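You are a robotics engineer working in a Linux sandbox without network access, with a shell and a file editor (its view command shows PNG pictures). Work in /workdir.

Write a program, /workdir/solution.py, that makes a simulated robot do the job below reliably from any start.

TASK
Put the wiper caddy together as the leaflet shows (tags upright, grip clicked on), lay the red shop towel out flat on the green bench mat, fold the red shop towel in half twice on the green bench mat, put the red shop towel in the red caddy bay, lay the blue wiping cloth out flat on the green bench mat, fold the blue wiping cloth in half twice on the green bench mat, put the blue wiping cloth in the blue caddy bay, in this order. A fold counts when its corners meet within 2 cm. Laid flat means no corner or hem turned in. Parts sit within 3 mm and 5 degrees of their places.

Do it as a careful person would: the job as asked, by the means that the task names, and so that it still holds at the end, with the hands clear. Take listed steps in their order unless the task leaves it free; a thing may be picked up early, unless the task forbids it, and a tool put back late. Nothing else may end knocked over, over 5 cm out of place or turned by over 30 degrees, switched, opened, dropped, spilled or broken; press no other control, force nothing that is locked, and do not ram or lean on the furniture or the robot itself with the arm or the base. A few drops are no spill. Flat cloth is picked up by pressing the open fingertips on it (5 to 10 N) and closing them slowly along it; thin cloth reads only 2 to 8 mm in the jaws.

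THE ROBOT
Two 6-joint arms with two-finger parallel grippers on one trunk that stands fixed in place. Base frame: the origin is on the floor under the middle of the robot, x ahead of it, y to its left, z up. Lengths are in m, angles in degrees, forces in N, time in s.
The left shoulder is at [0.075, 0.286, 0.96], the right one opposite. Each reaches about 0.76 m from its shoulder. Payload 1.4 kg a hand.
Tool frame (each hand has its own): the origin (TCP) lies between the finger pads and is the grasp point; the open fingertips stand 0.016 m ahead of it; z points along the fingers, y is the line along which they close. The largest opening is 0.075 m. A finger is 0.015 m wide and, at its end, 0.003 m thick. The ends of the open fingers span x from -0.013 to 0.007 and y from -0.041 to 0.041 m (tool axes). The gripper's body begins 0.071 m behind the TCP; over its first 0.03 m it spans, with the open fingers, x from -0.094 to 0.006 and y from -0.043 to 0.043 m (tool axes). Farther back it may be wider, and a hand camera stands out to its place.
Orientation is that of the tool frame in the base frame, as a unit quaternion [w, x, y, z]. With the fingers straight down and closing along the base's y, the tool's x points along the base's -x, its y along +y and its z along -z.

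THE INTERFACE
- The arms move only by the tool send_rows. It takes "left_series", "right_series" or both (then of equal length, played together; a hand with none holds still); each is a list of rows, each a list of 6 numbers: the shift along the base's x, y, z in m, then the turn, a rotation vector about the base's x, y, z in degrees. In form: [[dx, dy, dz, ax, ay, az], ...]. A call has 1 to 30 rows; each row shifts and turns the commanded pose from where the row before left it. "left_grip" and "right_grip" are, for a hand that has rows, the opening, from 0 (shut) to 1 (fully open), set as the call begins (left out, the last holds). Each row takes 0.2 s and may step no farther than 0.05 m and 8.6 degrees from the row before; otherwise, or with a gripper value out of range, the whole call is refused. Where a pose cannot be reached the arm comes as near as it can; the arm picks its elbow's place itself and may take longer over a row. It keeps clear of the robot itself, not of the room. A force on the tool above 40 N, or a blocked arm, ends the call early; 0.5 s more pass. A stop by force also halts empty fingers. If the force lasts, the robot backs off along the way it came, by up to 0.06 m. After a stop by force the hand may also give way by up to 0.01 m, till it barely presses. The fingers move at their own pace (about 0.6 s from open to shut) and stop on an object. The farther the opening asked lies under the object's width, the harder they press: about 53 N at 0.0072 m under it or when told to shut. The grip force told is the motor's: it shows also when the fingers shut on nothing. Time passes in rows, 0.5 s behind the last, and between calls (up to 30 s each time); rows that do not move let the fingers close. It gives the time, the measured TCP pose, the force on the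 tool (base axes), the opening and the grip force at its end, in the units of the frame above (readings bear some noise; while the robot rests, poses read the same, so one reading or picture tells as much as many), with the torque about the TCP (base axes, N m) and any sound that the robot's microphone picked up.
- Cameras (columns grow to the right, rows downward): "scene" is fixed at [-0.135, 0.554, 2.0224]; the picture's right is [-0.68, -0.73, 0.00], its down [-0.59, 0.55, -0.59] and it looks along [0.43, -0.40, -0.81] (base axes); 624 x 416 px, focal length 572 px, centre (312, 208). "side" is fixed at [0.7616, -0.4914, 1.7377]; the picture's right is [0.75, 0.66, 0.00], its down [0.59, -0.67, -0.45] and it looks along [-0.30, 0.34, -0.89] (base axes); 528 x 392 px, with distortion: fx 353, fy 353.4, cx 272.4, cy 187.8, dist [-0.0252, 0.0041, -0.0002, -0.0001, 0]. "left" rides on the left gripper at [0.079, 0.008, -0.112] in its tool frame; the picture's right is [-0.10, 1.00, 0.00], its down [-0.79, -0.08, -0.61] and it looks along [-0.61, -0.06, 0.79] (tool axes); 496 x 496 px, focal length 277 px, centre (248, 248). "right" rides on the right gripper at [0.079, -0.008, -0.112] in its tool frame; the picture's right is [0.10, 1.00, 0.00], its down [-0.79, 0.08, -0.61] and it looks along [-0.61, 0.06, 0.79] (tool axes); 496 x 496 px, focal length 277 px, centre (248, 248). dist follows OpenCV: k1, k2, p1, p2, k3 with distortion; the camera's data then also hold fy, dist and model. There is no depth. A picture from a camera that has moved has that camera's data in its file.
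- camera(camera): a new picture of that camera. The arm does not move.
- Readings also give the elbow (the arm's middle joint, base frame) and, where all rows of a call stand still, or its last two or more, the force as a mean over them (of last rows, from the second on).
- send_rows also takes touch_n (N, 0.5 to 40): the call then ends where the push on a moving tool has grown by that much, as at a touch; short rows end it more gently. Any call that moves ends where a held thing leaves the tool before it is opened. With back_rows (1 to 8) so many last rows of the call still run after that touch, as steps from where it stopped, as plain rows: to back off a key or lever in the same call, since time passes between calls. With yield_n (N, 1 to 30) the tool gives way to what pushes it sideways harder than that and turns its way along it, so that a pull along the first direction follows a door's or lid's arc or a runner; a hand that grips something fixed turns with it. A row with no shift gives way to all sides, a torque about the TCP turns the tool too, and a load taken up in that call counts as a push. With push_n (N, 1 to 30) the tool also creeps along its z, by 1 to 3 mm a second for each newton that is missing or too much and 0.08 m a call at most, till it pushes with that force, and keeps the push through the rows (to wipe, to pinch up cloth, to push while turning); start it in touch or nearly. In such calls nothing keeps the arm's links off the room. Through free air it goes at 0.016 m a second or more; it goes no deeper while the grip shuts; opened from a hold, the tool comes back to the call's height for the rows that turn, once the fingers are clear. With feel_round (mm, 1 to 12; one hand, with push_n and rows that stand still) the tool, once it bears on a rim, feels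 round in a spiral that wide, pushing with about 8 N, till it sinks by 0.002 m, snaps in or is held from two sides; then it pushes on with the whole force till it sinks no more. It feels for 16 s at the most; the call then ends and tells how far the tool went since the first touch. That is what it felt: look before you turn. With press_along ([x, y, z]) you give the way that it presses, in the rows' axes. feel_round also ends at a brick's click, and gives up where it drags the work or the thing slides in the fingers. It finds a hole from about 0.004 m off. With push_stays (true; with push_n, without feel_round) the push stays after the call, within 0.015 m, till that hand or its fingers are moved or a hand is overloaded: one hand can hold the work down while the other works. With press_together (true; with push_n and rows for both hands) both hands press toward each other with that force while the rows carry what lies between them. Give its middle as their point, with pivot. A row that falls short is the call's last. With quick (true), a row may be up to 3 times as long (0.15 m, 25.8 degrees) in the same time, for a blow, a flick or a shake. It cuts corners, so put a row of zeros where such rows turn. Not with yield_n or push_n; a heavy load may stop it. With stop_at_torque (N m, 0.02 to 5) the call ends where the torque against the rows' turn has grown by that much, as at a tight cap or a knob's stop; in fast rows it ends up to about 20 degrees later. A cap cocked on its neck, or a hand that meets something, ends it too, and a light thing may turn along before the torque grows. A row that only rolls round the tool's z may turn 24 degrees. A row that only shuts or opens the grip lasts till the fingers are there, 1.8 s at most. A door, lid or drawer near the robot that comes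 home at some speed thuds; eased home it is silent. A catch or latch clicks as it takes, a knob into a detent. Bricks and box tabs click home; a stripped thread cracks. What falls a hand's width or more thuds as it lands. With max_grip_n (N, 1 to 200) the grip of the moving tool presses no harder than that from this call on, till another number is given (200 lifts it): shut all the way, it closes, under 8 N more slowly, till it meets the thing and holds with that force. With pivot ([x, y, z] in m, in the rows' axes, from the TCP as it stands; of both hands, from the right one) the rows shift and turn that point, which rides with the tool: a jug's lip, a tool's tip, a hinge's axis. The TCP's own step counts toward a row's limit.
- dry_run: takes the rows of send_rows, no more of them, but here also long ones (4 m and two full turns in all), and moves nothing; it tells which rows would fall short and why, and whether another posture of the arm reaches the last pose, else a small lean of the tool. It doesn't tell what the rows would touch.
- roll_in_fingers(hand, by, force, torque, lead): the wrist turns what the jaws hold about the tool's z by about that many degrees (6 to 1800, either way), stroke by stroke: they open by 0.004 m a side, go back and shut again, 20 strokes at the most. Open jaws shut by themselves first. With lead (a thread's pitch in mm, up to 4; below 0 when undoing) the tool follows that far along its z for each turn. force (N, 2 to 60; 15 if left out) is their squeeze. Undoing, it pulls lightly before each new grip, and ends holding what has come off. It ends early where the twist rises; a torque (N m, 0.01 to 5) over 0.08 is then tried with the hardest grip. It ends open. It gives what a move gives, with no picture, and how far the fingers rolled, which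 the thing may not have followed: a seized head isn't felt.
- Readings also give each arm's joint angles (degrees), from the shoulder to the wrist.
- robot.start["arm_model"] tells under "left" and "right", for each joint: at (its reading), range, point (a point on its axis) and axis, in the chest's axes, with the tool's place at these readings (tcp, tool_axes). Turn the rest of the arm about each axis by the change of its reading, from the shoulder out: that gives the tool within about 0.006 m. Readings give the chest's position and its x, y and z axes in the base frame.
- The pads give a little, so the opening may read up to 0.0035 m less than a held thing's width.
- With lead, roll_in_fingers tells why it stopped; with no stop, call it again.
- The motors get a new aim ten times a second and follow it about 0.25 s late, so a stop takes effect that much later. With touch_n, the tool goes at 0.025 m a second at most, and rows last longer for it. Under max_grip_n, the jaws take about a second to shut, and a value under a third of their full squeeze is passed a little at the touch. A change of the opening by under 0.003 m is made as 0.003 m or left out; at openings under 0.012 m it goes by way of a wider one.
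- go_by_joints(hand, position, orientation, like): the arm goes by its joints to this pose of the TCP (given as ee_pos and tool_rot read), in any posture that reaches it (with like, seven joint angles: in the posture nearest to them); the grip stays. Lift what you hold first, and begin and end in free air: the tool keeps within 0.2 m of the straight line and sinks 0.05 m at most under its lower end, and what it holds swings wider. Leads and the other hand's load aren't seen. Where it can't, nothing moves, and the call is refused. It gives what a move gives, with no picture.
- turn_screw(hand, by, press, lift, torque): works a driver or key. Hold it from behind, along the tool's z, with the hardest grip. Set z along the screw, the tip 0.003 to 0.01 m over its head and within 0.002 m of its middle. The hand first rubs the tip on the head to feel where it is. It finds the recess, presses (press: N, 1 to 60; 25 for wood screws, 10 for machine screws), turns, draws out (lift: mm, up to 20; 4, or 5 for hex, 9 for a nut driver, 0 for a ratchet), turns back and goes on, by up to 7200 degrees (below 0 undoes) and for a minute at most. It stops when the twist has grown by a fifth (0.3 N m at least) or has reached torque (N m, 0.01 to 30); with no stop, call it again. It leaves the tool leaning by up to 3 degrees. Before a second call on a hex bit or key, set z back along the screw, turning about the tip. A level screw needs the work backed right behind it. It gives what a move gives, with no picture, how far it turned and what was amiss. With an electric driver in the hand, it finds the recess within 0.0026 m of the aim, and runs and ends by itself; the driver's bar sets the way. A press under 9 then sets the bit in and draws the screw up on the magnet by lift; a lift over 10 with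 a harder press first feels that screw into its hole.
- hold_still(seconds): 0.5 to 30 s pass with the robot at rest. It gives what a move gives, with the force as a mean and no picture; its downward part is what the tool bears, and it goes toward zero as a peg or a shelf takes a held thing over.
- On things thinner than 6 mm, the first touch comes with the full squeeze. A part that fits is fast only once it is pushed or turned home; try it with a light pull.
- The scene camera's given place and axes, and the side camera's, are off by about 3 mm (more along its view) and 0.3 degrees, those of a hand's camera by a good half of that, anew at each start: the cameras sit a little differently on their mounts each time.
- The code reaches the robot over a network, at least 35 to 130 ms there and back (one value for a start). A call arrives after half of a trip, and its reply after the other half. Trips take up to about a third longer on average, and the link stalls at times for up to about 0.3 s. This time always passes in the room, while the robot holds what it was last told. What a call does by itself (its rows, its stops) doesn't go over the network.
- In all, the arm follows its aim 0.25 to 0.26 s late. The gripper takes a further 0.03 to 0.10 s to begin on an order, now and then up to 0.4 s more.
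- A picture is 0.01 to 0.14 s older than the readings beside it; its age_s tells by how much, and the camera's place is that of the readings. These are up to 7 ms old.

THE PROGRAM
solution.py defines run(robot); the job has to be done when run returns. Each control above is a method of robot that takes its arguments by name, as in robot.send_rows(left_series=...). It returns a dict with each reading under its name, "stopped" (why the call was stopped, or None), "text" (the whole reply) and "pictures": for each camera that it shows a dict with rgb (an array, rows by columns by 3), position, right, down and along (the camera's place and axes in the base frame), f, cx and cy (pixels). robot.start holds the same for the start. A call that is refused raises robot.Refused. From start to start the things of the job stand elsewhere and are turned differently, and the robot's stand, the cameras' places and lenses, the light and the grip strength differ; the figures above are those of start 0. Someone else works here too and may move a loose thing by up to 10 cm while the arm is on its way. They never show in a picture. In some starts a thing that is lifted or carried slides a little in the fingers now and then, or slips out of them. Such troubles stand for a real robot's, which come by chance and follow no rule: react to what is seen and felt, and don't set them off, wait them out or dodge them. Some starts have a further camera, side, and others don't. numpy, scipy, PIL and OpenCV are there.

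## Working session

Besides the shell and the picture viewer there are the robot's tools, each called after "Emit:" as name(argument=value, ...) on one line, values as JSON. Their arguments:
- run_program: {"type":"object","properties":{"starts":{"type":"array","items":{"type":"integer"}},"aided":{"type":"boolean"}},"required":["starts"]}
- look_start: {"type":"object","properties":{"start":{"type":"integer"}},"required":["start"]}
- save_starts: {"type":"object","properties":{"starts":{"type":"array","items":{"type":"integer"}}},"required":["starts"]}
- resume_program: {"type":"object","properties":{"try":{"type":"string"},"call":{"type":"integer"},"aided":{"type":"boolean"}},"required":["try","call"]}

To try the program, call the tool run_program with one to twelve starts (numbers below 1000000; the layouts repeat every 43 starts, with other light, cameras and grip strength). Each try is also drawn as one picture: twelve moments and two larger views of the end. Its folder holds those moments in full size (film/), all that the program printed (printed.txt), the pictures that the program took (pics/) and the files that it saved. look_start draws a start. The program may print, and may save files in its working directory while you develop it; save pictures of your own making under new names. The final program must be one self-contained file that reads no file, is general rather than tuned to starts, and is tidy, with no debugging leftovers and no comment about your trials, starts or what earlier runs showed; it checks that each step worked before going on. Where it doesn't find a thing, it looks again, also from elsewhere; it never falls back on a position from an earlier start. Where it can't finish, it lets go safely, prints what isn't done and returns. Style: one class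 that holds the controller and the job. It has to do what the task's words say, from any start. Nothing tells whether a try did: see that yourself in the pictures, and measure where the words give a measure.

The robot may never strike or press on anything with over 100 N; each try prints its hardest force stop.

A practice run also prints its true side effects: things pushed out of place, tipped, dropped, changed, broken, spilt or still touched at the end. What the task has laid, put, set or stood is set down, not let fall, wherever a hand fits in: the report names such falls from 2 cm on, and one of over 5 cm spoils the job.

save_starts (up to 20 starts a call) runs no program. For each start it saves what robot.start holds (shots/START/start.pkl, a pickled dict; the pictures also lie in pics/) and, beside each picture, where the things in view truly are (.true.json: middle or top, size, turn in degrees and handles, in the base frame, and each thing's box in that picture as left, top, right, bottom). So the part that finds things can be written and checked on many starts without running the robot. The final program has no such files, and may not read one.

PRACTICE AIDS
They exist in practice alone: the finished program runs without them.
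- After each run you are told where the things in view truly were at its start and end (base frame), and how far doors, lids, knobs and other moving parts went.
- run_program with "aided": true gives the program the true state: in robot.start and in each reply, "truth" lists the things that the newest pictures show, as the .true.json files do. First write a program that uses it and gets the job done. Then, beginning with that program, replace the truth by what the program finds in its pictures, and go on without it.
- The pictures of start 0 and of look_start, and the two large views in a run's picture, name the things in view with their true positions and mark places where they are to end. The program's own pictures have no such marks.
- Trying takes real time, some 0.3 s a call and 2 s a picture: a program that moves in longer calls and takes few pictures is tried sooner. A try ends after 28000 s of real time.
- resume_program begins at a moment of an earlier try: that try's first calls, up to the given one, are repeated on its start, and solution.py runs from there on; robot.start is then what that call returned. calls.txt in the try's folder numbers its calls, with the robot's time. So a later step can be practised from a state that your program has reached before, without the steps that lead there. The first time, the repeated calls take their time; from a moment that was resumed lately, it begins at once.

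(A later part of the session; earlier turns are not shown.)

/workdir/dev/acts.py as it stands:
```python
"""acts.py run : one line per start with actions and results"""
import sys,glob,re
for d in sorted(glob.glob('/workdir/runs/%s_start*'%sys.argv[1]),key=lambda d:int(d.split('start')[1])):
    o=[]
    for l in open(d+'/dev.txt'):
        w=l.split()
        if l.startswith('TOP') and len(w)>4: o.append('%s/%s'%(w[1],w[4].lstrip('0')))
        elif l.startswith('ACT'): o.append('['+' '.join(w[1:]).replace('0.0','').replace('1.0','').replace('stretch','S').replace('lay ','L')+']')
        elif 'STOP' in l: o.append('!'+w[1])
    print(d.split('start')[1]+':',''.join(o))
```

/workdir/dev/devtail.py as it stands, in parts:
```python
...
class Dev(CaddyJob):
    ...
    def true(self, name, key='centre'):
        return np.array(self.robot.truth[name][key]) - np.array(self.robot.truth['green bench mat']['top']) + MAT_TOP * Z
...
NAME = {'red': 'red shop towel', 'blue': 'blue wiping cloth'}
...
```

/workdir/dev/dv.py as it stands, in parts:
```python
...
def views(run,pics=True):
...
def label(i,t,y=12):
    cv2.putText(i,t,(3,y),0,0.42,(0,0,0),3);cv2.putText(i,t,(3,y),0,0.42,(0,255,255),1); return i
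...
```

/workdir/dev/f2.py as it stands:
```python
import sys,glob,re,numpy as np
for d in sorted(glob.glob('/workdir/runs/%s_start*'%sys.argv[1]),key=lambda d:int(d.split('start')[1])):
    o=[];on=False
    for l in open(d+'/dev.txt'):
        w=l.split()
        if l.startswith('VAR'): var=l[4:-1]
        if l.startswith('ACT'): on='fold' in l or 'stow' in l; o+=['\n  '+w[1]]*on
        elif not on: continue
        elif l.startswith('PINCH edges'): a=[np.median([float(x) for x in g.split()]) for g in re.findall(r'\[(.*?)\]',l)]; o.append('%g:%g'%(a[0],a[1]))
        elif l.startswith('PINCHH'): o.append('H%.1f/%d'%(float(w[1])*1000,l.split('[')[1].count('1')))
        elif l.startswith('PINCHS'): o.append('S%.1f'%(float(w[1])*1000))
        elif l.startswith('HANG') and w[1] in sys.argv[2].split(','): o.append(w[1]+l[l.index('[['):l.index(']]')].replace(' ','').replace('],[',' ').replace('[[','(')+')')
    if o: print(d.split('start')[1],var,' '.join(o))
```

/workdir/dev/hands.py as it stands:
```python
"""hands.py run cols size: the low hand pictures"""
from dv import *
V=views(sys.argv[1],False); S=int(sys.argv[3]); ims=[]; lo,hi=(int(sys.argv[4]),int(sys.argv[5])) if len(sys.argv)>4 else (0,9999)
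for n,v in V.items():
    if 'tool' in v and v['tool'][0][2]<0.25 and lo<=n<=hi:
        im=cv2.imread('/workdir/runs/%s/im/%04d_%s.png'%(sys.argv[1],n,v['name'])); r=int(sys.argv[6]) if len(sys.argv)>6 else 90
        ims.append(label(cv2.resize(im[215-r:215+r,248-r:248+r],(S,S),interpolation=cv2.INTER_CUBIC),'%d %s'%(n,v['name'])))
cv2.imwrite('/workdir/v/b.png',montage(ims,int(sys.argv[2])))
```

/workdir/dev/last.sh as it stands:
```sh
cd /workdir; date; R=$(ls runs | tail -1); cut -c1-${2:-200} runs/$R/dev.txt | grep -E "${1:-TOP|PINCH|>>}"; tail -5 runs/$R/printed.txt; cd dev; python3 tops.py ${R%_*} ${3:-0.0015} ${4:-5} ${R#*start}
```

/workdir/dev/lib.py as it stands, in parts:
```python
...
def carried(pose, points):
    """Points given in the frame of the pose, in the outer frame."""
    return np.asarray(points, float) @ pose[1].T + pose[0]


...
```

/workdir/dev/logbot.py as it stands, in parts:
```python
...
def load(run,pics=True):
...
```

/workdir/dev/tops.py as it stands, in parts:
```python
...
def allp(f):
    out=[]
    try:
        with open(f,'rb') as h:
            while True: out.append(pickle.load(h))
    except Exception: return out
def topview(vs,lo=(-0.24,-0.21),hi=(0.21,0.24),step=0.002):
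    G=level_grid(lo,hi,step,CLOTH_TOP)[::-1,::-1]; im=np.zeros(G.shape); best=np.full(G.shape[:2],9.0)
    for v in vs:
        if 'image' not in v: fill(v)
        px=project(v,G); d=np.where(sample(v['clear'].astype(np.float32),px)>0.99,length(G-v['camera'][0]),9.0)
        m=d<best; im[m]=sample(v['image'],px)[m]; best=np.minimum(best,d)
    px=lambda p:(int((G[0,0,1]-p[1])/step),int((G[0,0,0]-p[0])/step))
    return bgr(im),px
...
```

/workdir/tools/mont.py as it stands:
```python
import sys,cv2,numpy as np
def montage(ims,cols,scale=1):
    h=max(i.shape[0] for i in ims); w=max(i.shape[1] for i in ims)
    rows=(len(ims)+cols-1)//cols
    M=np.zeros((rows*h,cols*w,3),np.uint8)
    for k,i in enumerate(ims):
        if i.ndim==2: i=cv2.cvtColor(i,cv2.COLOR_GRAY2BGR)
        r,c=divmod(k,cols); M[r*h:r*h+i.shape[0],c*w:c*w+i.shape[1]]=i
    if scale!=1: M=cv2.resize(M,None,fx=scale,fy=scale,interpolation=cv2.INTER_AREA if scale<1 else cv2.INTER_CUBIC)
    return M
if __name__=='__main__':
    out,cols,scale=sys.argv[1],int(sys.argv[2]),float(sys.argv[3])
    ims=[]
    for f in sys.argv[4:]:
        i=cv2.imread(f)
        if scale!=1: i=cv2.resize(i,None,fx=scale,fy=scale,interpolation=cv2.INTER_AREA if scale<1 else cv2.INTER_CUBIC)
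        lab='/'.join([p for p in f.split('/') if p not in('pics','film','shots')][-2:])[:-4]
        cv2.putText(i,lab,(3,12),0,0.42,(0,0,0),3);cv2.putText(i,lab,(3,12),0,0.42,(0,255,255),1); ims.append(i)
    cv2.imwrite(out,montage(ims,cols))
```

```bash
cd /workdir; python3 dev/acts.py 042; python3 dev/f2.py 042 top,up2,hem; cat dev/logbot.py; ls runs/042_start0
```

```text
0: 28/.2640/.27[L14 0 -]57/.6[L14 0 ]71/.81[S 2]78/.87[S 3]85/.91[L19 2 -]100/.97[S 1]108/.98[S 1]116/.98[L14 1 ]134/.9[S 3]142/.92[S 3]149/.95[L14 2 -]164/.85[S 2]171/.84[S 3]180/.91[L1 2 ]195/.98[S 3]203/1.0[fold1]215/.49[fold2]244/.27
1: 28/.2240/.37[L14 0 ]56/.46[L1 0 -]71/.63[L19 2 ]90/.91[S 0]97/.93[S 3]104/.93[L19 1 -]119/.92[S 1]127/.98[fold1]139/.5[fold2]164/.26
2: 28/.2542/.34[L19 0 -]57/.45[L14 0 ]!pinch!survey74/.95[L1 1 -]94/.95[S 1]104/.96[S 1]114/.96[L1 1 ]130/.96[S 1]140/1.0[fold1]152/.5[fold2]177/.26
3: 30/.2342/.27[L19 0 ]58/.28[L1 0 -]75/.44[L14 0 ]89/.48[L19 0 ]103/.73[L14 1 ]117/.81[S 0]125/.94[S 3]132/.92[L14 1 -]149/.98[fold1]161/.49[fold2]186/.26
8: 30/.2842/.29[L14 0 ]59/.77[S 1][L1 0 -]75/.95[S 0]!hover!press!stroke86/.95[S 0]!hover!press96/.96[L14 1 ]112/.95[S 2]121/.97[S 1]129/.99[L19 0 ]144/.98[S 0]154/.98[S 1]164/.98[L19 0 -]179/.97[S 1]189/.99[S 1]199/.99[L1 0 ]214/.98
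16: 28/.2540/.22[L1 0 -]53/.39[L19 0 ]70/.68[L14 0 -]86/.91[S 1]96/.9[S 0]106/.9[L1 2 ]123/.92[S 3]132/.94[S 3]141/.93[L1 2 -]158/.96[S 3]167/.97[S 3]176/.95[L14 2 ]195/.85[S 3]205/.87
17: 30/.2742/.32[L1 0 -]57/.45[L14 0 ]71/.88[S 0]78/.86[L14 1 -]93/.89[S 1]101/.9[S 0]108/.89[L1 0 ]125/.92[S 1]133/.97[L19 2 ]148/.92[L19 2 -]163/.94[L14 0 ]180/.92[L14 1 -]194/.84
18: 28/.2640/.33[L19 0 -]54/.41[L14 0 ]68/.61[L19 1 -]!follow83/.57[L19 0 ]!pinch93/.59[L14 0 -]!follow106/.62[L19 0 ]!follow!follow!follow124/.49[L14 0 -]137/.5[L19 0 ]!follow!follow153/.34[L19 0 -]!follow172/.41[L19 0 ]!follow!follow!follow186/.36
21: 30/.1942/.22[L19 0 -]58/.37[L19 0 ]73/.78[S 2]80/.96[S 3]87/.99[fold1]99/.49[fold2]162/.43[L19 0 -]180/.49[L19 0 ]197/.68[L19 2 -]220/.93[S 1]228/.94[S 1]235/.94
25: 30/.2342/.25[L14 0 -]61/.55[L19 0 ]75/.84[S 2][L1 0 -]91/.86[L1 2 ]109/.96[S 0]119/.99[S 3]129/1.0[fold1]145/.51[fold2]170/.26
27: 30/.2542/.38[L19 0 -]56/.37[L19 0 -]75/.36[L1 0 ]89/.63[L19 2 -]105/.94[S 3]113/.99[fold1]125/.52[fold2]144/.47[fold2]174/.44[L1 0 ]187/.53[L14 0 -]204/.52[L14 0 ]217/.6
28: 32/.3344/.25[L14 0 ]61/.41[L1 0 -]74/.54[L1 0 ]87/.82[L19 2 -]103/.88[L14 0 ]117/.91[S 1]125/.94[S 2]133/.94[L19 2 -]152/.93[S 2]160/.94[S 2]168/.94[L19 2 ]183/.92[S 1]191/.95[S 3]198/.98[L1 0 -]211/.93
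0 red 0.0 
  fold1 top(-80,-133,4 -101,144,3 -96,149,3 -94,-128,3) 
  fold2 -1:-1 3.5:10.5 3.5:15 3.5:20 3:15.5 H3.3/0 hem(-96,-114,3 -108,129,3 -108,128,5 -98,-111,3) S2.0 up2(-90,176,14 -87,178,11 -71,186,13 -65,173,20) top(-97,134,4 -93,144,4 -84,142,10 -76,119,4)
1 blue 0.003 
  fold1 top(-61,159,4 -87,-115,14 -88,-121,4 -60,157,3) 
  fold2 -6.5:-6 -8:7 -5.5:9.5 H3.0/0 hem(-73,144,4 -98,-94,14 -101,-98,4 -72,145,3) S1.9 up2(-62,179,14 -76,159,23 -85,167,12 -80,171,14) top(-73,138,8 -82,120,3 -85,137,3 -84,137,5)
2 red 0.006 
  fold1 top(-90,-124,5 -88,148,15 -90,154,6 -92,-124,3) 
  fold2 -0.5:-0.5 0:15.5 0:14.5 H3.9/0 hem(-101,-106,5 -98,131,14 -102,136,7 -103,-106,3) S2.7 up2(-89,159,22 -75,197,21 -87,192,13 -93,165,13) top(-95,123,3 -87,133,20 -96,137,7 -98,132,3)
3 blue 0.0 
  fold1 top(-88,-125,13 -91,-123,3 -94,149,3 -91,144,18) 
  fold2 -3:-3 -2.5:14 -3:10.5 H2.0/0 hem(-103,-104,12 -105,-104,3 -103,133,3 -99,125,18) S2.9 up2(-96,161,27 -103,170,24 -97,179,26 -92,207,36) top(-107,116,3 -105,126,6 -102,134,3 -86,130,21)
21 blue 0.0 
  fold1 top(-87,150,3 -71,-129,3 -75,-128,3 -84,142,6) 
  fold2 -1.5:-1.5 -1.5:15.5 -1.5:14 H0.0/9 hem(-88,148,3 -74,-126,3 -76,-123,4 -84,137,6) -1.5:12.5 H0.0/9 hem(-88,148,3 -74,-125,3 -76,-123,4 -84,137,6) -1.5:-1.5 -2:-2 -2.5:-2 -2.5:-2 -2:-2 -2:-1.5 8.5:12 6.5:6.5 5.5:5.5 5.5:5.5 4.5:4.5 21.5:21.5 25.5:25.5 30:30 33.5:33.5 top(-88,136,3 -75,-105,3 -73,-96,5 -75,104,5)
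25 blue 0.003 
  fold1 top(-42,-124,18 -40,-115,8 -46,152,3 -47,150,10) 
  fold2 -3:-3 -1.5:14 -2:10.5 H3.5/2 hem(-50,-111,3 -45,-110,3 -59,134,3 -59,132,10) S2.6 up2(-41,167,15 -45,184,14 -55,187,13 -38,194,15) top(-49,130,3 -49,137,5 -60,138,5 -45,141,13)
27 blue 0.0 
  fold1 top(-73,-134,3 -95,-113,3 -91,158,4 -89,134,9) 
  fold2 -1.5:-1.5 10:10 12:12.5 15:15 20:20.5 28:28 top(-75,-129,3 -89,-104,3 -90,149,8 -89,130,7) 
  fold2 10.5:10.5 16:17 20:24.5 23:35 23:36.5 21:35 H3.5/3 hem(-82,-114,4 -83,-77,3 -93,124,11 -93,117,7) S0.0 top(-82,-115,3 -83,-75,3 -93,124,11 -93,116,7)
import pickle,time,numpy as np,cv2,os
class Log:
    """dev wrapper: records every call"""
    def __init__(s,robot):
        s._r=robot; s.start=robot.start; s.Refused=robot.Refused; s.n=0; s.f=open('log.pkl','wb'); s.t0=time.time()
        os.makedirs('im',exist_ok=True)
        s.truth={}
        s._rec('start',{},robot.start,0)
    def _rec(s,name,kw,r,dt):
        d=dict(r); P={}
        for c,p in (r.get('pictures') or {}).items():
            p=dict(p); fn='im/%04d_%s.png'%(s.n,c); cv2.imwrite(fn,p.pop('rgb')[...,::-1],[cv2.IMWRITE_PNG_COMPRESSION,1]); p['file']=fn; P[c]=p
        d['pictures']=P
        for t in r.get('truth') or []: s.truth[t['name']]=t
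        pickle.dump((s.n,name,kw,d,dt),s.f); s.f.flush()
    def __getattr__(s,name):
        fn=getattr(s._r,name)
        def call(**kw):
            t=time.time(); s.n+=1
            r=fn(**kw); s._rec(name,kw,r,time.time()-t); return r
        return call
def load(run,pics=True):
    out=[]
    with open(run+'/log.pkl','rb') as f:
        while True:
            try: e=pickle.load(f)
            except Exception: break
            if pics:
                for p in e[3]['pictures'].values(): p['rgb']=cv2.imread(run+'/'+p['file'])[...,::-1].copy()
            out.append(e)
    return out
calls.txt
cloths.pkl
dev.txt
film
film.png
im
log.pkl
pics
plans.pkl
printed.txt
solution.py
st
views.pkl
```

```bash
cd /workdir; tail -c 4300 exp/e17.py; for r in 030 031 032 033 034 035; do echo == $r; grep -h "HANG\|PINCH" runs/${r}_*/dev.txt | cut -c1-170 | head -8; done
```

```text
1]+c[2])/2+0.014*n])],W)[0][1][0]}
    ok=j.pinch(P,W); say('PINCHB',ok,j.opening(h)); shot(j,'spine')
    j.move({h:shifted(P[h],0.008*Z)},speed=0.06); j.set_fingers({h:0.03})
    Q=shifted(j.stances(h,[(0,yaw,[c.mean(0)+0.004*n])],0.03)[0][1][0],0.006*Z)
    j.move({h:[shifted(P[h],0.04*Z),shifted(Q,0.04*Z)]},speed=0.1); shot(j,'hump')
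    j.move_on({h:Q},speed=0.06); j.set_fingers({h:0.0}); say('PINCHB2',j.opening(h)); shot(j,'regrasp')
    L=0.12; lean=10
    def B(y,z,roll=0): return {h:j.tips_pose(h,np.array([0.0,-0.02+y,z+CLOTH_TOP]),turn(X,roll)@hand_rotation(0,lean))}
    go(j,[{h:shifted(j.aim(h),0.11*Z)},B(0.06,L+0.03)],speed=0.1); shot(j,'up'); j.park('left')
    go(j,[B(L+0.045,L+0.03),B(L+0.04,L+0.01),B(L-0.01,L-0.015),B(0.03,0.03,roll),B(0,0.008,roll)],speed=0.1); shot(j,'down',[h])
    go(j,[B(0,0.012,roll)],openings={h:0.022},rest=1); go(j,[B(-0.03,0.03,roll),B(-0.03,0.1,roll/2)],speed=0.1)
def edge_pinch(j,h,e,inward,W,force=7,gap=0.006):
    b=j.bearing(h,at_height(e,0)); yaw=b+wrap(heading(inward)+90-b,180)
    P=j.stances(h,[(0,yaw,[e+(W/2-gap)*inward])],W)[0][1][0]
    j.hover({h:P},W); j.press({h:P},force); j.set_fingers({h:0.0}); d=(j.tips(h)[:2]-e)@inward; say('PINCHE',j.opening(h),d,j.wrist_state(h,P).round()); shot(j,'shut',[h])
    j.move({h:shifted((j.pose(h)[0],P[1]),0.02*Z)},speed=0.08)
    return np.degrees(np.arcsin(P[1][:,2]@toward(yaw))),d
def fold2h(j,cloth,W=0.038,ends=(0,3)):
    c=cloth_corners(cloth); u=unit(c[0]+c[1]-c[2]-c[3]); h='right'
    j.move({'left':j.view_pose('left',[0.0,-0.02,0.03],0.42,-80,55)})
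    lean,d=edge_pinch(j,h,(c[2]+c[3])/2,u,W)
    if j.opening(h)<0.0027 and 'mock' not in os.getcwd(): return
    L=CLOTH_SIDE-d; s=CLOTH_SIDE/2-d; y0=-0.08; x0=0.0; yaw=0; trail=np.zeros(3)
    def B(y,z,roll=0): return {h:shifted(j.tips_pose(h,np.array([x0,y0,z+CLOTH_TOP])+y*toward(yaw+90),turn(X,roll)@hand_rotation(yaw,lean)),trail)}
    go(j,[{h:shifted(j.aim(h),0.12*Z+0.04*Y)},B(-0.03,L+0.03)],speed=0.15,rest=2); shot(j,'up'); trail=j.aim(h)[0]-j.pose(h)[0]
    go(j,[B(-0.025,L+0.006),B(0.025,L-0.015),B(0.16,s+0.005)],speed=0.1); shot(j,'half')
    go(j,[B(0.10,s-0.01),B(d+0.03,0.06)],speed=0.1); shot(j,'over')
    e=j.true(j.nm,'own_corners')[list(ends)].mean(0); x0=e[0]-CLOTH_SIDE/4; y0=e[1]
    go(j,[B(d+0.002,0.04),B(d,0.008)],speed=0.06); shot(j,'down')
    go(j,[B(d-0.012,0.012)],openings={h:0.03},rest=1); go(j,[B(d-0.012,0.1)],speed=0.1)
def edge_pinch(j,h,e,inward,W,force=5,gap=0.005,roll=5,lean=10):
    b=j.bearing(h,at_height(e,0)); yaw=b+wrap(heading(inward)+90-b,180); N=at_height(inward,0)
    P=edge_pose(j,h,e,inward,W,gap,roll,lean,yaw)
    def st(t):
        R=j.pose(h)[1]; y=R[:,1]*np.sign(R[:,1]@N); o=j.opening(h)/2; p=j.tips(h)-at_height(e,0)
        say('PINCHE',t,'t %.1f op %.1f outer %.1f inner %.1f along %.1f z %.1f roll %.1f'%(j.reading['time'],2000*o,1000*(p@N-o),1000*(p@N+o),1000*cross(N,p),1000*p[2],np.degrees(np.arcsin(y[2]))),j.reading[h+'_ft_force'])
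    j.hover({h:P},W); st('hover'); j.press({h:P},force); st('pressed'); j.picture(h)
    for w in (2*W/3,W/3,0):
        j.shift([h],W/6*N,openings={h:w}); st('step'); j.picture(h)
    j.set_fingers({h:0.0}); st('shut'); d=(j.tips(h)[:2]-e)@inward; C(j,'shut')
    j.move({h:(j.pose(h)[0]+0.02*Z,hand_rotation(yaw,lean))},speed=0.08)
    return lean,d
def edge_pinch(j,h,e,inward,W,force=7,gap=0.004,roll=2.5,lean=10,follow=0.028):
    b=j.bearing(h,at_height(e,0)); yaw=b+wrap(heading(inward)+90-b,180); N=at_height(inward,0)
    P=edge_pose(j,h,e,inward,W,gap,roll,lean,yaw)
    def st(t):
        R=j.pose(h)[1]; y=R[:,1]*np.sign(R[:,1]@N); o=j.opening(h)/2; p=j.tips(h)-at_height(e,0)
        say('PINCHE',t,'t %.1f op %.1f outer %.1f inner %.1f along %.1f z %.1f roll %.1f'%(j.reading['time'],2000*o,1000*(p@N-o),1000*(p@N+o),1000*cross(N,p),1000*p[2],np.degrees(np.arcsin(y[2]))),j.reading[h+'_ft_force'],j.reading[h+'_grip_force'])
    j.hover({h:P},W); j.press({h:P},force); st('pressed')
    if follow: j.shift([h],follow*N,speed=follow/0.8,openings={h:0.0},max_grip_n=45); st('step')
    j.set_fingers({h:0.0},max_grip_n=200); st('shut'); d=(j.tips(h)[:2]-e)@inward; shot(j,'shut',[h])
    j.move({h:(j.pose(h)[0]+0.03*Z,hand_rotation(yaw,lean))},speed=0.08); shot(j,'lift',[h]); st('lift')
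    return lean,d
== 030
PINCHE pressed t 236.4 op 43.7 outer -5.1 inner 38.6 along -0.4 z 3.8 roll 2.5 [-1.8, -0.7, 7.8] 0.1
PINCHE step t 237.8 op 7.5 outer 28.1 inner 35.6 along 1.6 z 4.1 roll 0.5 [-2.4, -2.8, 9.6] 30.0
PINCHE shut t 238.5 op 7.5 outer 28.1 inner 35.6 along 1.6 z 4.4 roll 0.5 [-0.8, -3.7, 9.4] 30.1
HANG shut [[0.107, 0.148, 0.015], [0.077, -0.123, 0.007], [0.081, -0.119, 0.006], [0.093, 0.138, 0.009]] [  6.  18. 257. 261. 268. 273.]
HANG lift [[0.108, 0.147, 0.015], [0.07, -0.117, 0.012], [0.089, -0.12, 0.003], [0.092, 0.138, 0.009]] [ 19.  21. 256. 258. 267. 268.]
PINCHE lift t 240.0 op 7.0 outer 28.1 inner 35.1 along 1.2 z 30.7 roll -0.1 [2.3, 1.4, -1.8] 28.6
HANG up [[0.031, -0.156, 0.017], [0.011, -0.145, 0.251], [-0.084, -0.16, 0.102], [0.043, -0.046, 0.015]] [111. 143. 177. 192. 235. 258.]
HANG half [[0.036, -0.132, 0.003], [0.021, 0.049, 0.088], [-0.055, -0.019, 0.003], [0.043, -0.042, 0.012]] [ 91. 101. 121. 133. 145. 201.]
== 031
PINCHA True [0.002, 0.002]
HANG up [[-0.117, 0.157, 0.017], [-0.116, -0.12, 0.015], [-0.117, -0.119, 0.016], [-0.121, 0.139, 0.025]] [  2.  20. 258. 259. 276. 277.]
HANG down [[-0.095, 0.154, 0.003], [-0.091, -0.125, 0.003], [-0.093, -0.123, 0.004], [-0.092, 0.14, 0.005]] [  3.  14. 263. 265. 277. 279.]
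PINCHS 0.0
HANG spine [[-0.094, 0.154, 0.003], [-0.09, -0.125, 0.003], [-0.089, -0.122, 0.005], [-0.09, 0.141, 0.005]] [  4.  14. 263. 266. 276. 279.]
PINCH hem [-0.5 -0.5 -0.5 -0.5 -0.5]
HANG rolled [[-0.094, 0.154, 0.003], [-0.09, -0.125, 0.003], [-0.089, -0.122, 0.005], [-0.09, 0.141, 0.005]] [  4.  14. 263. 266. 276. 279.]
HANG pushed [[-0.094, 0.154, 0.003], [-0.09, -0.125, 0.003], [-0.089, -0.122, 0.005], [-0.09, 0.141, 0.005]] [  4.  14. 263. 266. 276. 279.]
== 032
HANG pushed [[-0.095, 0.154, 0.003], [-0.091, -0.125, 0.003], [-0.092, -0.121, 0.004], [-0.092, 0.14, 0.005]] [  4.  14. 261. 265. 275. 279.]
PINCHS 0.0077
HANG spine [[-0.088, 0.154, 0.003], [-0.085, -0.125, 0.003], [-0.074, -0.116, 0.005], [-0.081, 0.14, 0.006]] [ 14.  16. 256. 265. 270. 279.]
PINCH hem [ 5.5  6.   7.   9.5 12.5]
HANG rolled [[-0.087, 0.152, 0.003], [-0.084, -0.121, 0.003], [-0.073, -0.11, 0.005], [-0.079, 0.134, 0.006]] [ 16.  20. 244. 255. 262. 273.]
PINCH gap 0.014090438640769934
PINCHH 0.0027
HANG hem [[-0.093, 0.139, 0.003], [-0.09, -0.111, 0.003], [-0.086, -0.097, 0.005], [-0.086, 0.113, 0.005]] [ 15.  27. 210. 224. 236. 250.]
== 033
HANG pushed [[-0.095, 0.154, 0.003], [-0.091, -0.125, 0.003], [-0.092, -0.121, 0.004], [-0.092, 0.14, 0.005]] [  4.  14. 261. 265. 275. 279.]
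PINCH hem [-0.5  0.  -0.5  0.   0.5]
PINCHH 0.004
HANG hem [[-0.104, 0.14, 0.003], [-0.101, -0.111, 0.003], [-0.101, -0.11, 0.005], [-0.1, 0.127, 0.005]] [  2.  14. 237. 238. 250. 251.]
PINCH room 45 20 0 [ 1. -4.  0.  1.]
HANG rolled [[-0.108, 0.135, 0.003], [-0.102, -0.11, 0.003], [-0.103, -0.108, 0.004], [-0.103, 0.122, 0.005]] [  2.  14. 230. 232. 243. 245.]
PINCHS 0.0018
HANG spine [[-0.108, 0.135, 0.003], [-0.102, -0.11, 0.003], [-0.102, -0.108, 0.005], [-0.103, 0.122, 0.005]] [  3.  14. 230. 232. 243. 245.]
== 034
HANG pushed [[-0.095, 0.154, 0.003], [-0.091, -0.125, 0.003], [-0.092, -0.121, 0.004], [-0.092, 0.14, 0.005]] [  4.  14. 261. 265. 275. 279.]
PINCH hem [-1.  -0.5 -0.5 -0.5  0. ]
PINCHH 0.005
HANG hem [[-0.105, 0.137, 0.003], [-0.097, -0.115, 0.003], [-0.097, -0.114, 0.005], [-0.099, 0.125, 0.005]] [  2.  14. 239. 240. 251. 252.]
PINCH room 45 20 0 [ 0. -2.  0.  1.]
HANG rolled [[-0.107, 0.132, 0.003], [-0.097, -0.114, 0.003], [-0.098, -0.112, 0.004], [-0.1, 0.12, 0.006]] [  2.  14. 232. 234. 244. 246.]
PINCHS 0.0018
HANG spine [[-0.101, 0.133, 0.003], [-0.097, -0.114, 0.003], [-0.095, -0.11, 0.005], [-0.089, 0.121, 0.006]] [  5.  17. 231. 235. 243. 247.]
== 035
PINCHE 0.0073 0.03383152850830886
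HANG edge [[-93, -32, 3], [-94, -34, 5], [-88, -26, 7], [-64, -15, 5]] [ 3.  9. 10. 26. 34. 36.]
HANG over [[93, -430, 1], [92, -458, 27], [105, -443, 42], [103, -440, 24]] [18. 21. 25. 27. 38. 45.]
HANG rim [[89, -434, 1], [90, -444, 31], [105, -426, 37], [96, -426, 21]] [18. 21. 23. 24. 32. 40.]
HANG down [[88, -401, 43], [88, -395, 25], [92, -385, 15], [95, -392, 11]] [ 9. 15. 16. 19. 32. 34.]
HANG bay [[88, -401, 43], [88, -395, 24], [89, -384, 14], [95, -392, 11]] [10. 15. 15. 20. 34. 34.]
```

```bash
cd /workdir; for s in 0 1 2 3 21 25 27; do echo $s; grep -h "HANG\|ACT" runs/042_start$s/dev.txt | grep -B1 -A2 "ACT fold1" | cut -c1-100; done; python3 - <<'E'
import sys; sys.path.insert(0,'dev')
from logbot import load
L=load('runs/042_start3',False)
for e in L[::-1]:
    t=[x for x in e[3].get('truth') or [] if 'blue wip' in x['name']]
    if t: print(t); break
E
cat dev/dv.py dev/see.sh dev/zc.py
```

```text
0
HANG top [[133, -126, 3], [115, 147, 12], [-159, 129, 3], [-140, -148, 3]] [274. 274. 275. 278. 388.
ACT fold1
HANG up1 [[-127, -129, 44], [-120, 143, 16], [-122, 152, 20], [-126, -120, 31]] [ 10.  16. 263. 272.
HANG top [[-80, -133, 4], [-101, 144, 3], [-96, 149, 3], [-94, -128, 3]] [  7.  15. 272. 277. 278. 2
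1
HANG top [[-153, 153, 3], [-171, -124, 9], [102, -142, 4], [115, 134, 9]] [269. 274. 276. 278. 385. 
ACT fold1
HANG up1 [[-126, 156, 18], [-138, -119, 16], [-128, -123, 15], [-107, 151, 18]] [ 11.  20. 272. 275.
HANG top [[-61, 159, 4], [-87, -115, 14], [-88, -121, 4], [-60, 157, 3]] [  2.  12. 274. 275. 279. 2
2
HANG top [[-166, -125, 3], [-164, 147, 12], [109, 150, 3], [109, -126, 3]] [272. 273. 275. 276. 386.
ACT fold1
HANG up1 [[-126, -120, 16], [-132, 149, 18], [-121, 154, 16], [-124, -121, 15]] [  2.  12. 269. 270.
HANG top [[-90, -124, 5], [-88, 148, 15], [-90, 154, 6], [-92, -124, 3]] [  3.  11. 272. 272. 278. 2
3
HANG top [[-155, -124, 7], [109, -129, 8], [119, 141, 15], [-146, 148, 12]] [264. 265. 270. 272. 377
ACT fold1
HANG up1 [[-133, -118, 21], [-118, -116, 17], [-115, 144, 24], [-151, 148, 25]] [ 16.  36. 260. 263.
HANG top [[-88, -125, 13], [-91, -123, 3], [-94, 149, 3], [-91, 144, 18]] [ 11.  16. 267. 269. 272. 
21
HANG top [[147, 105, 6], [140, -172, 4], [-130, -168, 3], [-123, 107, 5]] [270. 270. 275. 277. 383. 
ACT fold1
HANG up1 [[-120, 156, 18], [-120, -117, 14], [-134, -117, 14], [-137, 150, 21]] [ 14.  18. 267. 268.
HANG top [[-87, 150, 3], [-71, -129, 3], [-75, -128, 3], [-84, 142, 6]] [  4.   9. 270. 271. 278. 27
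25
HANG top [[-138, -121, 3], [132, -130, 8], [146, 146, 5], [-127, 157, 8]] [270. 273. 276. 278. 387. 
ACT fold1
HANG up1 [[-87, -121, 15], [-73, -117, 16], [-68, 150, 18], [-81, 153, 22]] [ 14.  15. 267. 270. 272
HANG top [[-42, -124, 18], [-40, -115, 8], [-46, 152, 3], [-47, 150, 10]] [  7.  14. 265. 267. 274. 
27
HANG top [[135, -137, 3], [-133, -124, 3], [-141, 143, 3], [131, 137, 9]] [267. 268. 272. 274. 371. 
ACT fold1
HANG up1 [[-111, -126, 26], [-122, -106, 22], [-133, 161, 21], [-113, 141, 20]] [ 23.  28. 247. 267.
HANG top [[-73, -134, 3], [-95, -113, 3], [-91, 158, 4], [-89, 134, 9]] [ 25.  30. 247. 269. 271. 29
[{'name': 'blue wiping cloth', 'centre': [0.391, 0.069, 0.75], 'corners': [[0.33, 0.003, 0.761], [0.467, 0.008, 0.749], [0.458, 0.142, 0.745], [0.323, 0.134, 0.743]], 'top_z': 0.771, 'own_corners': [[0.318, 0.116, 0.743], [0.32, 0.126, 0.746], [0.323, 0.134, 0.743], [0.339, 0.13, 0.761]], 'lies_open': 0.26}]
import sys,pickle,cv2,numpy as np
sys.path.insert(0,'/workdir/dev'); sys.path.insert(0,'/workdir/tools')
from lib import *
from mont import montage
from logbot import load
np.set_printoptions(precision=4,suppress=True,linewidth=200)
def views(run,pics=True):
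    out={}
    with open('/workdir/runs/%s/views.pkl'%run,'rb') as f:
        while True:
            try: v=pickle.load(f)
            except Exception: break
            out[v['n']]=v
    for v in out.values(): v['run']=run; v['gain']=next((u['gain'] for u in out.values() if u['name']==v['name'] and u.get('gain') is not None),1)
    if pics:
        for v in out.values(): fill(v)
    return out
def fill(v):
    rgb=cv2.imread('/workdir/runs/%s/im/%04d_%s.png'%(v['run'],v['n'],v['name']))[...,::-1]
    v['image']=rgb.astype(np.float32)*v.get('gain',1); v.update(colour_masks(v['image'])); return v
def bgr(im): return np.ascontiguousarray(np.clip(im,0,255).astype(np.uint8)[...,::-1])
def label(i,t,y=12):
    cv2.putText(i,t,(3,y),0,0.42,(0,0,0),3);cv2.putText(i,t,(3,y),0,0.42,(0,255,255),1); return i
class Off(CaddyJob):
    def __init__(s,v):
        s.bench=v['bench']; s.caddy=v['caddy']; s.v=v
        s.play={h:np.zeros(6) for h in HANDS}; s.error={h:np.zeros(len(ERROR_SPREAD)) for h in HANDS}
    def pose(s,h): return s.v['hands'][h][0]
    def opening(s,h): return s.v['hands'][h][1]
_fill=fill
def fill(v):
    _fill(v); j=Off(v); name=v['name']
    balls=[b for h in HANDS if h!=name for b in zip(*j.balls(h,j.pose(h)))]
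    v['clear']=1-hidden_pixels(v,j.opening(name) if name in HANDS else 0,balls); return v
def true(v,name,key='centre'): return np.array(v['truth'][name][key])-np.array(v['truth']['green bench mat']['top'])+MAT_TOP*Z
NAME = {'red': 'red shop towel', 'blue': 'blue wiping cloth'}
cd /workdir; bash dev/last.sh "${1:-TOP|PINCH|>>|HANG|SIDES}" 200 0.0015 4; R=$(ls runs | tail -1); cd dev; python3 hands.py $R 6 200 0 9999 ${2:-130}
python3 -c "
import cv2,numpy as np
a=cv2.imread('/workdir/v/a.png');b=cv2.imread('/workdir/v/b.png');w=max(a.shape[1],b.shape[1])
cv2.imwrite('/workdir/v/c.png',np.vstack([np.pad(i,((0,0),(0,w-i.shape[1]),(0,0))) for i in (b,a)]))"
"""zc.py run corner n... : zoom on a true corner in the two survey views"""
from dv import *
run=sys.argv[1]; k=int(sys.argv[2]); V=views(run,False); ims=[]
for n in map(int,sys.argv[3:]):
    for m in (n-1,n):
        v=fill(V[m]); nm=[x for x in NAME.values() if x in v['truth'] and abs(true(v,x)[1])<0.15][0]
        p=project(v,true(V[n],nm,'own_corners')[k]); M=np.array([[5,0,150-5*p[0]],[0,5,150-5*p[1]]])
        im=cv2.warpAffine(bgr(v['image']*1.25),M,(300,300),flags=cv2.INTER_CUBIC); cv2.circle(im,(150,150),2,(0,255,255),-1); ims.append(label(im,str(m)))
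cv2.imwrite('/workdir/v/a.png',montage(ims[::2]+ims[1::2],len(ims)//2))
```

```bash
cd /workdir/dev; cat hands.py; cat > im.py <<'E'
"""im.py cols size run:n,n,n ... : raw pictures"""
from dv import *
import glob
ims=[]
for a in sys.argv[3:]:
    run,ns=a.split(':')
    for r in ns.split(','):
        lo,hi=(r.split('-')*2)[:2]
        for n in range(int(lo),int(hi)+1):
            for f in glob.glob('/workdir/runs/%s/im/%04d_*.png'%(run,n)):
                s=int(sys.argv[2]); ims.append(label(cv2.resize(cv2.imread(f),(s,s),interpolation=cv2.INTER_AREA),'%s/%d'%(run.split('start')[1],n)))
cv2.imwrite('/workdir/v/a.png',montage(ims,int(sys.argv[1]))); print(len(ims))
E
python3 im.py 5 300 042_start3:149-186
```

```text
"""hands.py run cols size: the low hand pictures"""
from dv import *
V=views(sys.argv[1],False); S=int(sys.argv[3]); ims=[]; lo,hi=(int(sys.argv[4]),int(sys.argv[5])) if len(sys.argv)>4 else (0,9999)
for n,v in V.items():
    if 'tool' in v and v['tool'][0][2]<0.25 and lo<=n<=hi:
        im=cv2.imread('/workdir/runs/%s/im/%04d_%s.png'%(sys.argv[1],n,v['name'])); r=int(sys.argv[6]) if len(sys.argv)>6 else 90
        ims.append(label(cv2.resize(im[215-r:215+r,248-r:248+r],(S,S),interpolation=cv2.INTER_CUBIC),'%d %s'%(n,v['name'])))
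cv2.imwrite('/workdir/v/b.png',montage(ims,int(sys.argv[2])))
12
```

View /workdir/v/a.png

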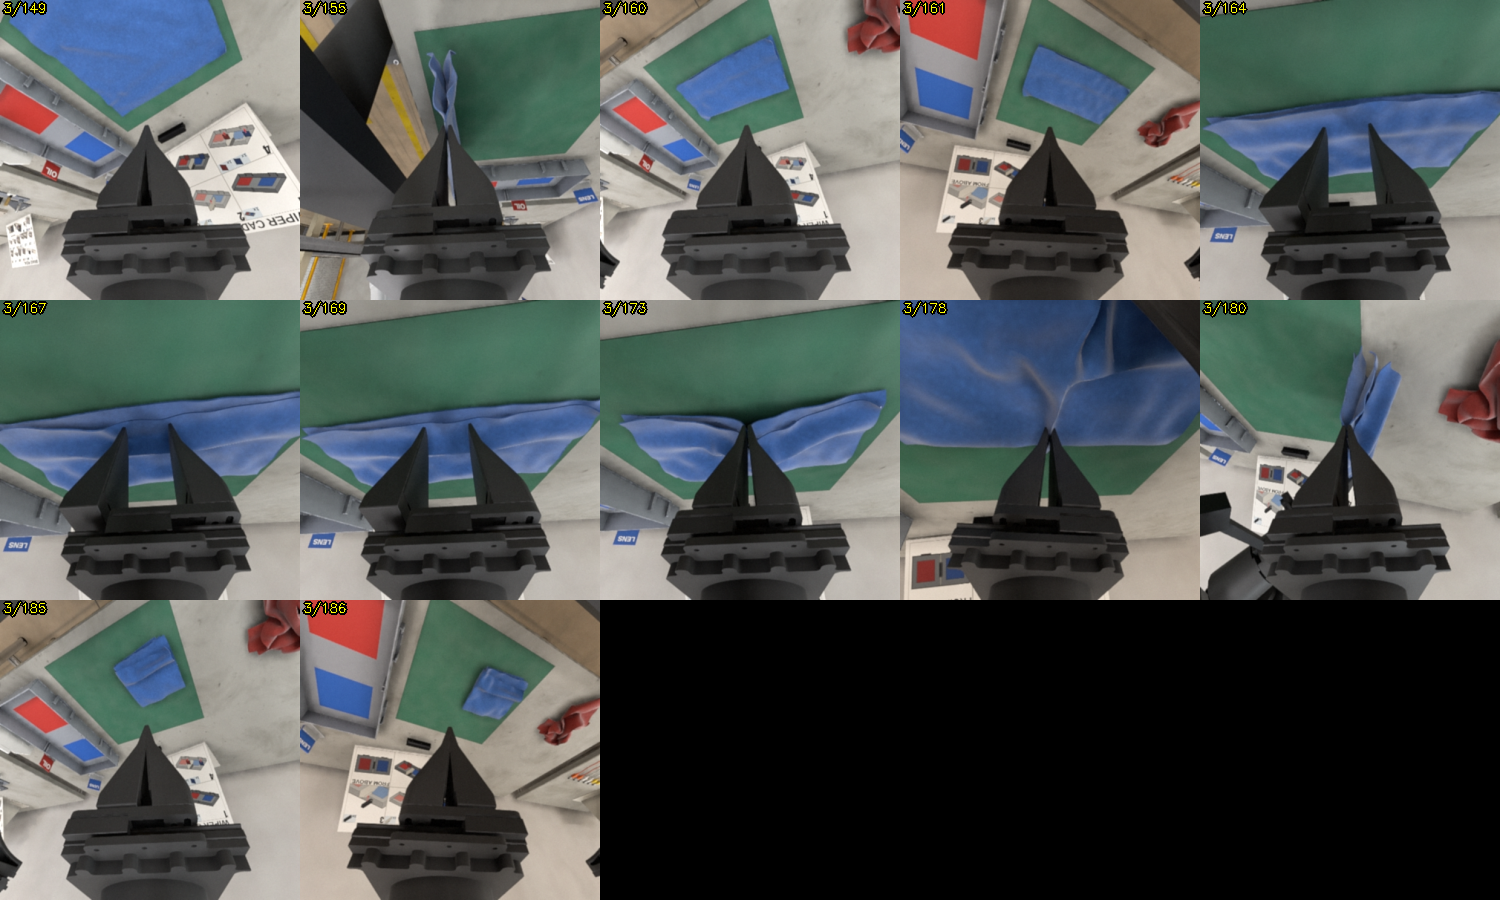

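```bash
cd /workdir/dev; cat > sel.py <<'E'
"""sel.py step cols run:start:n,n ... : chosen rectified surveys"""
from tops import *
ims=[]
for a in sys.argv[3:]:
    r,s,ns=a.split(':'); run='%s_start%s'%(r,s); V=views(run,False); C=dict(allp('/workdir/runs/%s/cloths.pkl'%run)); P=dict(allp('/workdir/runs/%s/plans.pkl'%run))
    want=[]
    for q in ns.split(','):
        lo,hi=(q.split('-')*2)[:2]; want+=[n for n in C if int(lo)<=n<=int(hi)]
    for n in want:
        c=C[n]; m=c['middle'] if c['area']<0.03 else np.zeros(2); h=0.1 if c['area']<0.03 else 0.18
        im,px=topview([V[k] for k in c['ns']],m-h,m+h-1e-6,float(sys.argv[1])*h/0.18); nm=NAME[c['colour']]; im=np.clip(im*1.2,0,255).astype(np.uint8)
        if nm in V[n]['truth']:
            for p in true(V[n],nm,'own_corners'): cv2.circle(im,px(p),2,(0,255,255) if p[2]>0.0045 else (0,0,0),-1)
        for h,pose in P.get(n,{}).items(): cv2.line(im,px(carried(pose,[0,0.016,0.016])),px(carried(pose,[0,-0.016,0.016])),(0,255,0),1)
        ims.append(label(im,'%s/%d %.2f'%(s,n,V[n]['truth'].get(nm,{}).get('lies_open',0))))
cv2.imwrite('/workdir/v/a.png',montage(ims,int(sys.argv[2])))
E
python3 sel.py 0.0015 7 042:16:86,123,158,195 042:17:71,93,125,148,163,180,194 042:28:87,103,117,152,183,211 042:0:100,134,164,195 042:2:74,94,130 042:8:75,112,144,179
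```

```text
(no output)
```

View /workdir/v/a.png

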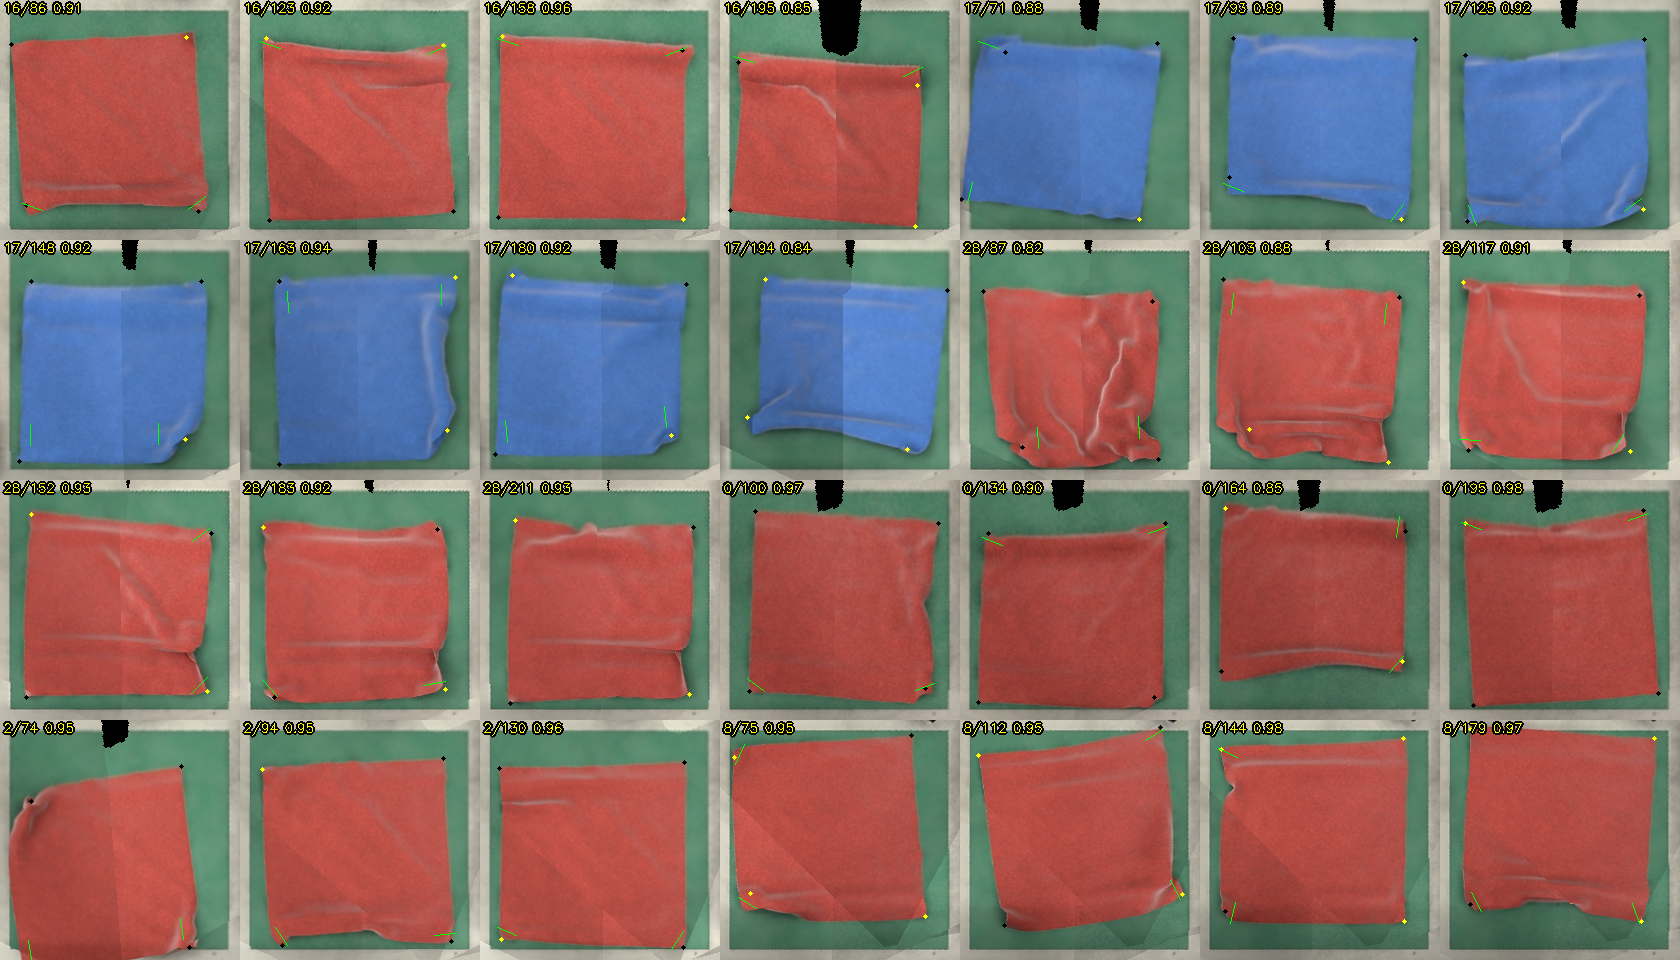

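```bash
cd /workdir; for r in 008 012 015 016 017 018 019; do d=$(ls -d runs/${r}_* | head -1); echo "== $r"; awk '/^def run|^def lay|^def spread|^def body/{f=1} f' $d/solution.py | grep -n "def \|yaw\|var\|mode" | cut -c1-210 | head -12; done
```

```text
== 008
1:def spread(j,cloth,var):
6:            P,cost=j.pinch_poses({'left':spot(l,r,var),'right':spot(r,l,var)})
17:    yaws={h:np.clip(j.wrist_state(h,P[h])[3]+wrap(rot),-28*SIDE[h]-98,-28*SIDE[h]+98) for h in HANDS}
18:    def both(x,z,w): return {h:j.tips_pose(h,np.array([x,SIDE[h]*w/2+max(0,w-0.26)/2,z]),hand_rotation(yaws[h])) for h in HANDS}
19:    def go(W,**o): return j.move({h:[p[h] for p in W] for h in HANDS},**o)
27:def drag(j,cloth):
38:def run(robot):
40:    s=int(os.getcwd().split('start')[-1]); col=('red','blue')[s%2]; var='ABC'[s//2%3]; j.nm=NAME[col]; say('VAR',col,var)
46:        spread(j,cloth,var); j.mark('laid')
== 012
1:def run(robot):
== 015
1:def run(robot):
== 016
1:def run(robot):
== 017
1:def run(robot):
3:    def shot(tag,h,t,d,yaw,slant):
4:        p=j.view_pose(h,t,d,yaw,slant); a=j.aim(h)
7:    P={n:j.true(n) for n in ('divider','red tag','blue tag','carry grip')}; Yw={n:j.robot.truth[n]['yaw'] for n in P}
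== 018
1:def run(robot):
== 019
1:def run(robot):
```

```bash
cd /workdir; d=$(ls -d runs/008_* | head -1); grep -A8 "^def spot" $d/solution.py | cut -c1-200; grep -A26 "^def spread" $d/solution.py | tail -8 | cut -c1-250; for d in runs/008_*; do echo $(grep -h VAR $d/*.txt | head -1) $(grep -h "^TOP" $d/*.txt | grep -o "lies_open[^,}]*\|open [0-9.]*" | grep -o "[0-9.]*$" | tr '\n' ' '); done; grep -h "^TOP" $d/*.txt | head -2 | cut -c1-200
```

```text
def spot(c,other,var):
    u=unit(other['point']-c['point']); n=np.array([-u[1],u[0]]); n=n*np.sign(n@c['inward'])
    if var=='C' or c['angle']<70 or abs(c['inward']@n)<0.45: return c['point']+0.012*c['inward'],heading(u)+wrap(heading(c['inward'])+90-heading(u),180)
    if var=='A': return c['point']+0.018*c['inward']+0.008*n,heading(u)
    if var=='B': return c['point']+0.018*c['inward']-0.007*n,heading(u)
def spread(j,cloth,var):
    best=None
    for score,a,b in pairs(cloth)[:6]:
        for l,r in ((a,b),(b,a)):
    go([{h:shifted(j.aim(h),0.08*Z) for h in HANDS},both(0.02,0.34,w-0.01)])
    go([both(0.02,0.34,0.34)],speed=0.025,touch_n=2.5)
    w=length(j.tips('left')-j.tips('right')); say('WIDTH',w); w-=0.004
    j.picture('scene'); say(j.true(j.nm,'own_corners').tolist())
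    go([both(0.15,0.31,w),both(0.13,0.25,w),both(-0.11,0.025,w),both(-0.125,0.003,w)],speed=0.18)
    say('op',[j.opening(h) for h in HANDS])
    j.let_go(HANDS)
def drag(j,cloth):
VAR red A
VAR blue A
VAR red C
VAR blue C
VAR red B
VAR blue B
VAR red C
VAR blue C
VAR red A
VAR blue A
VAR red B
VAR blue B
TOP 44 0.0261 0.4 [[0.044, 0.003, 0.003], [-0.019, -0.034, 0.005], [-0.013, 0.015, 0.006], [0.005, 0.186, 0.004]]
TOP 59 0.0280 0.42 [[0.045, -0.041, 0.003], [-0.1, -0.116, 0.003], [0.084, 0.031, 0.008], [-0.072, 0.125, 0.003]]
```

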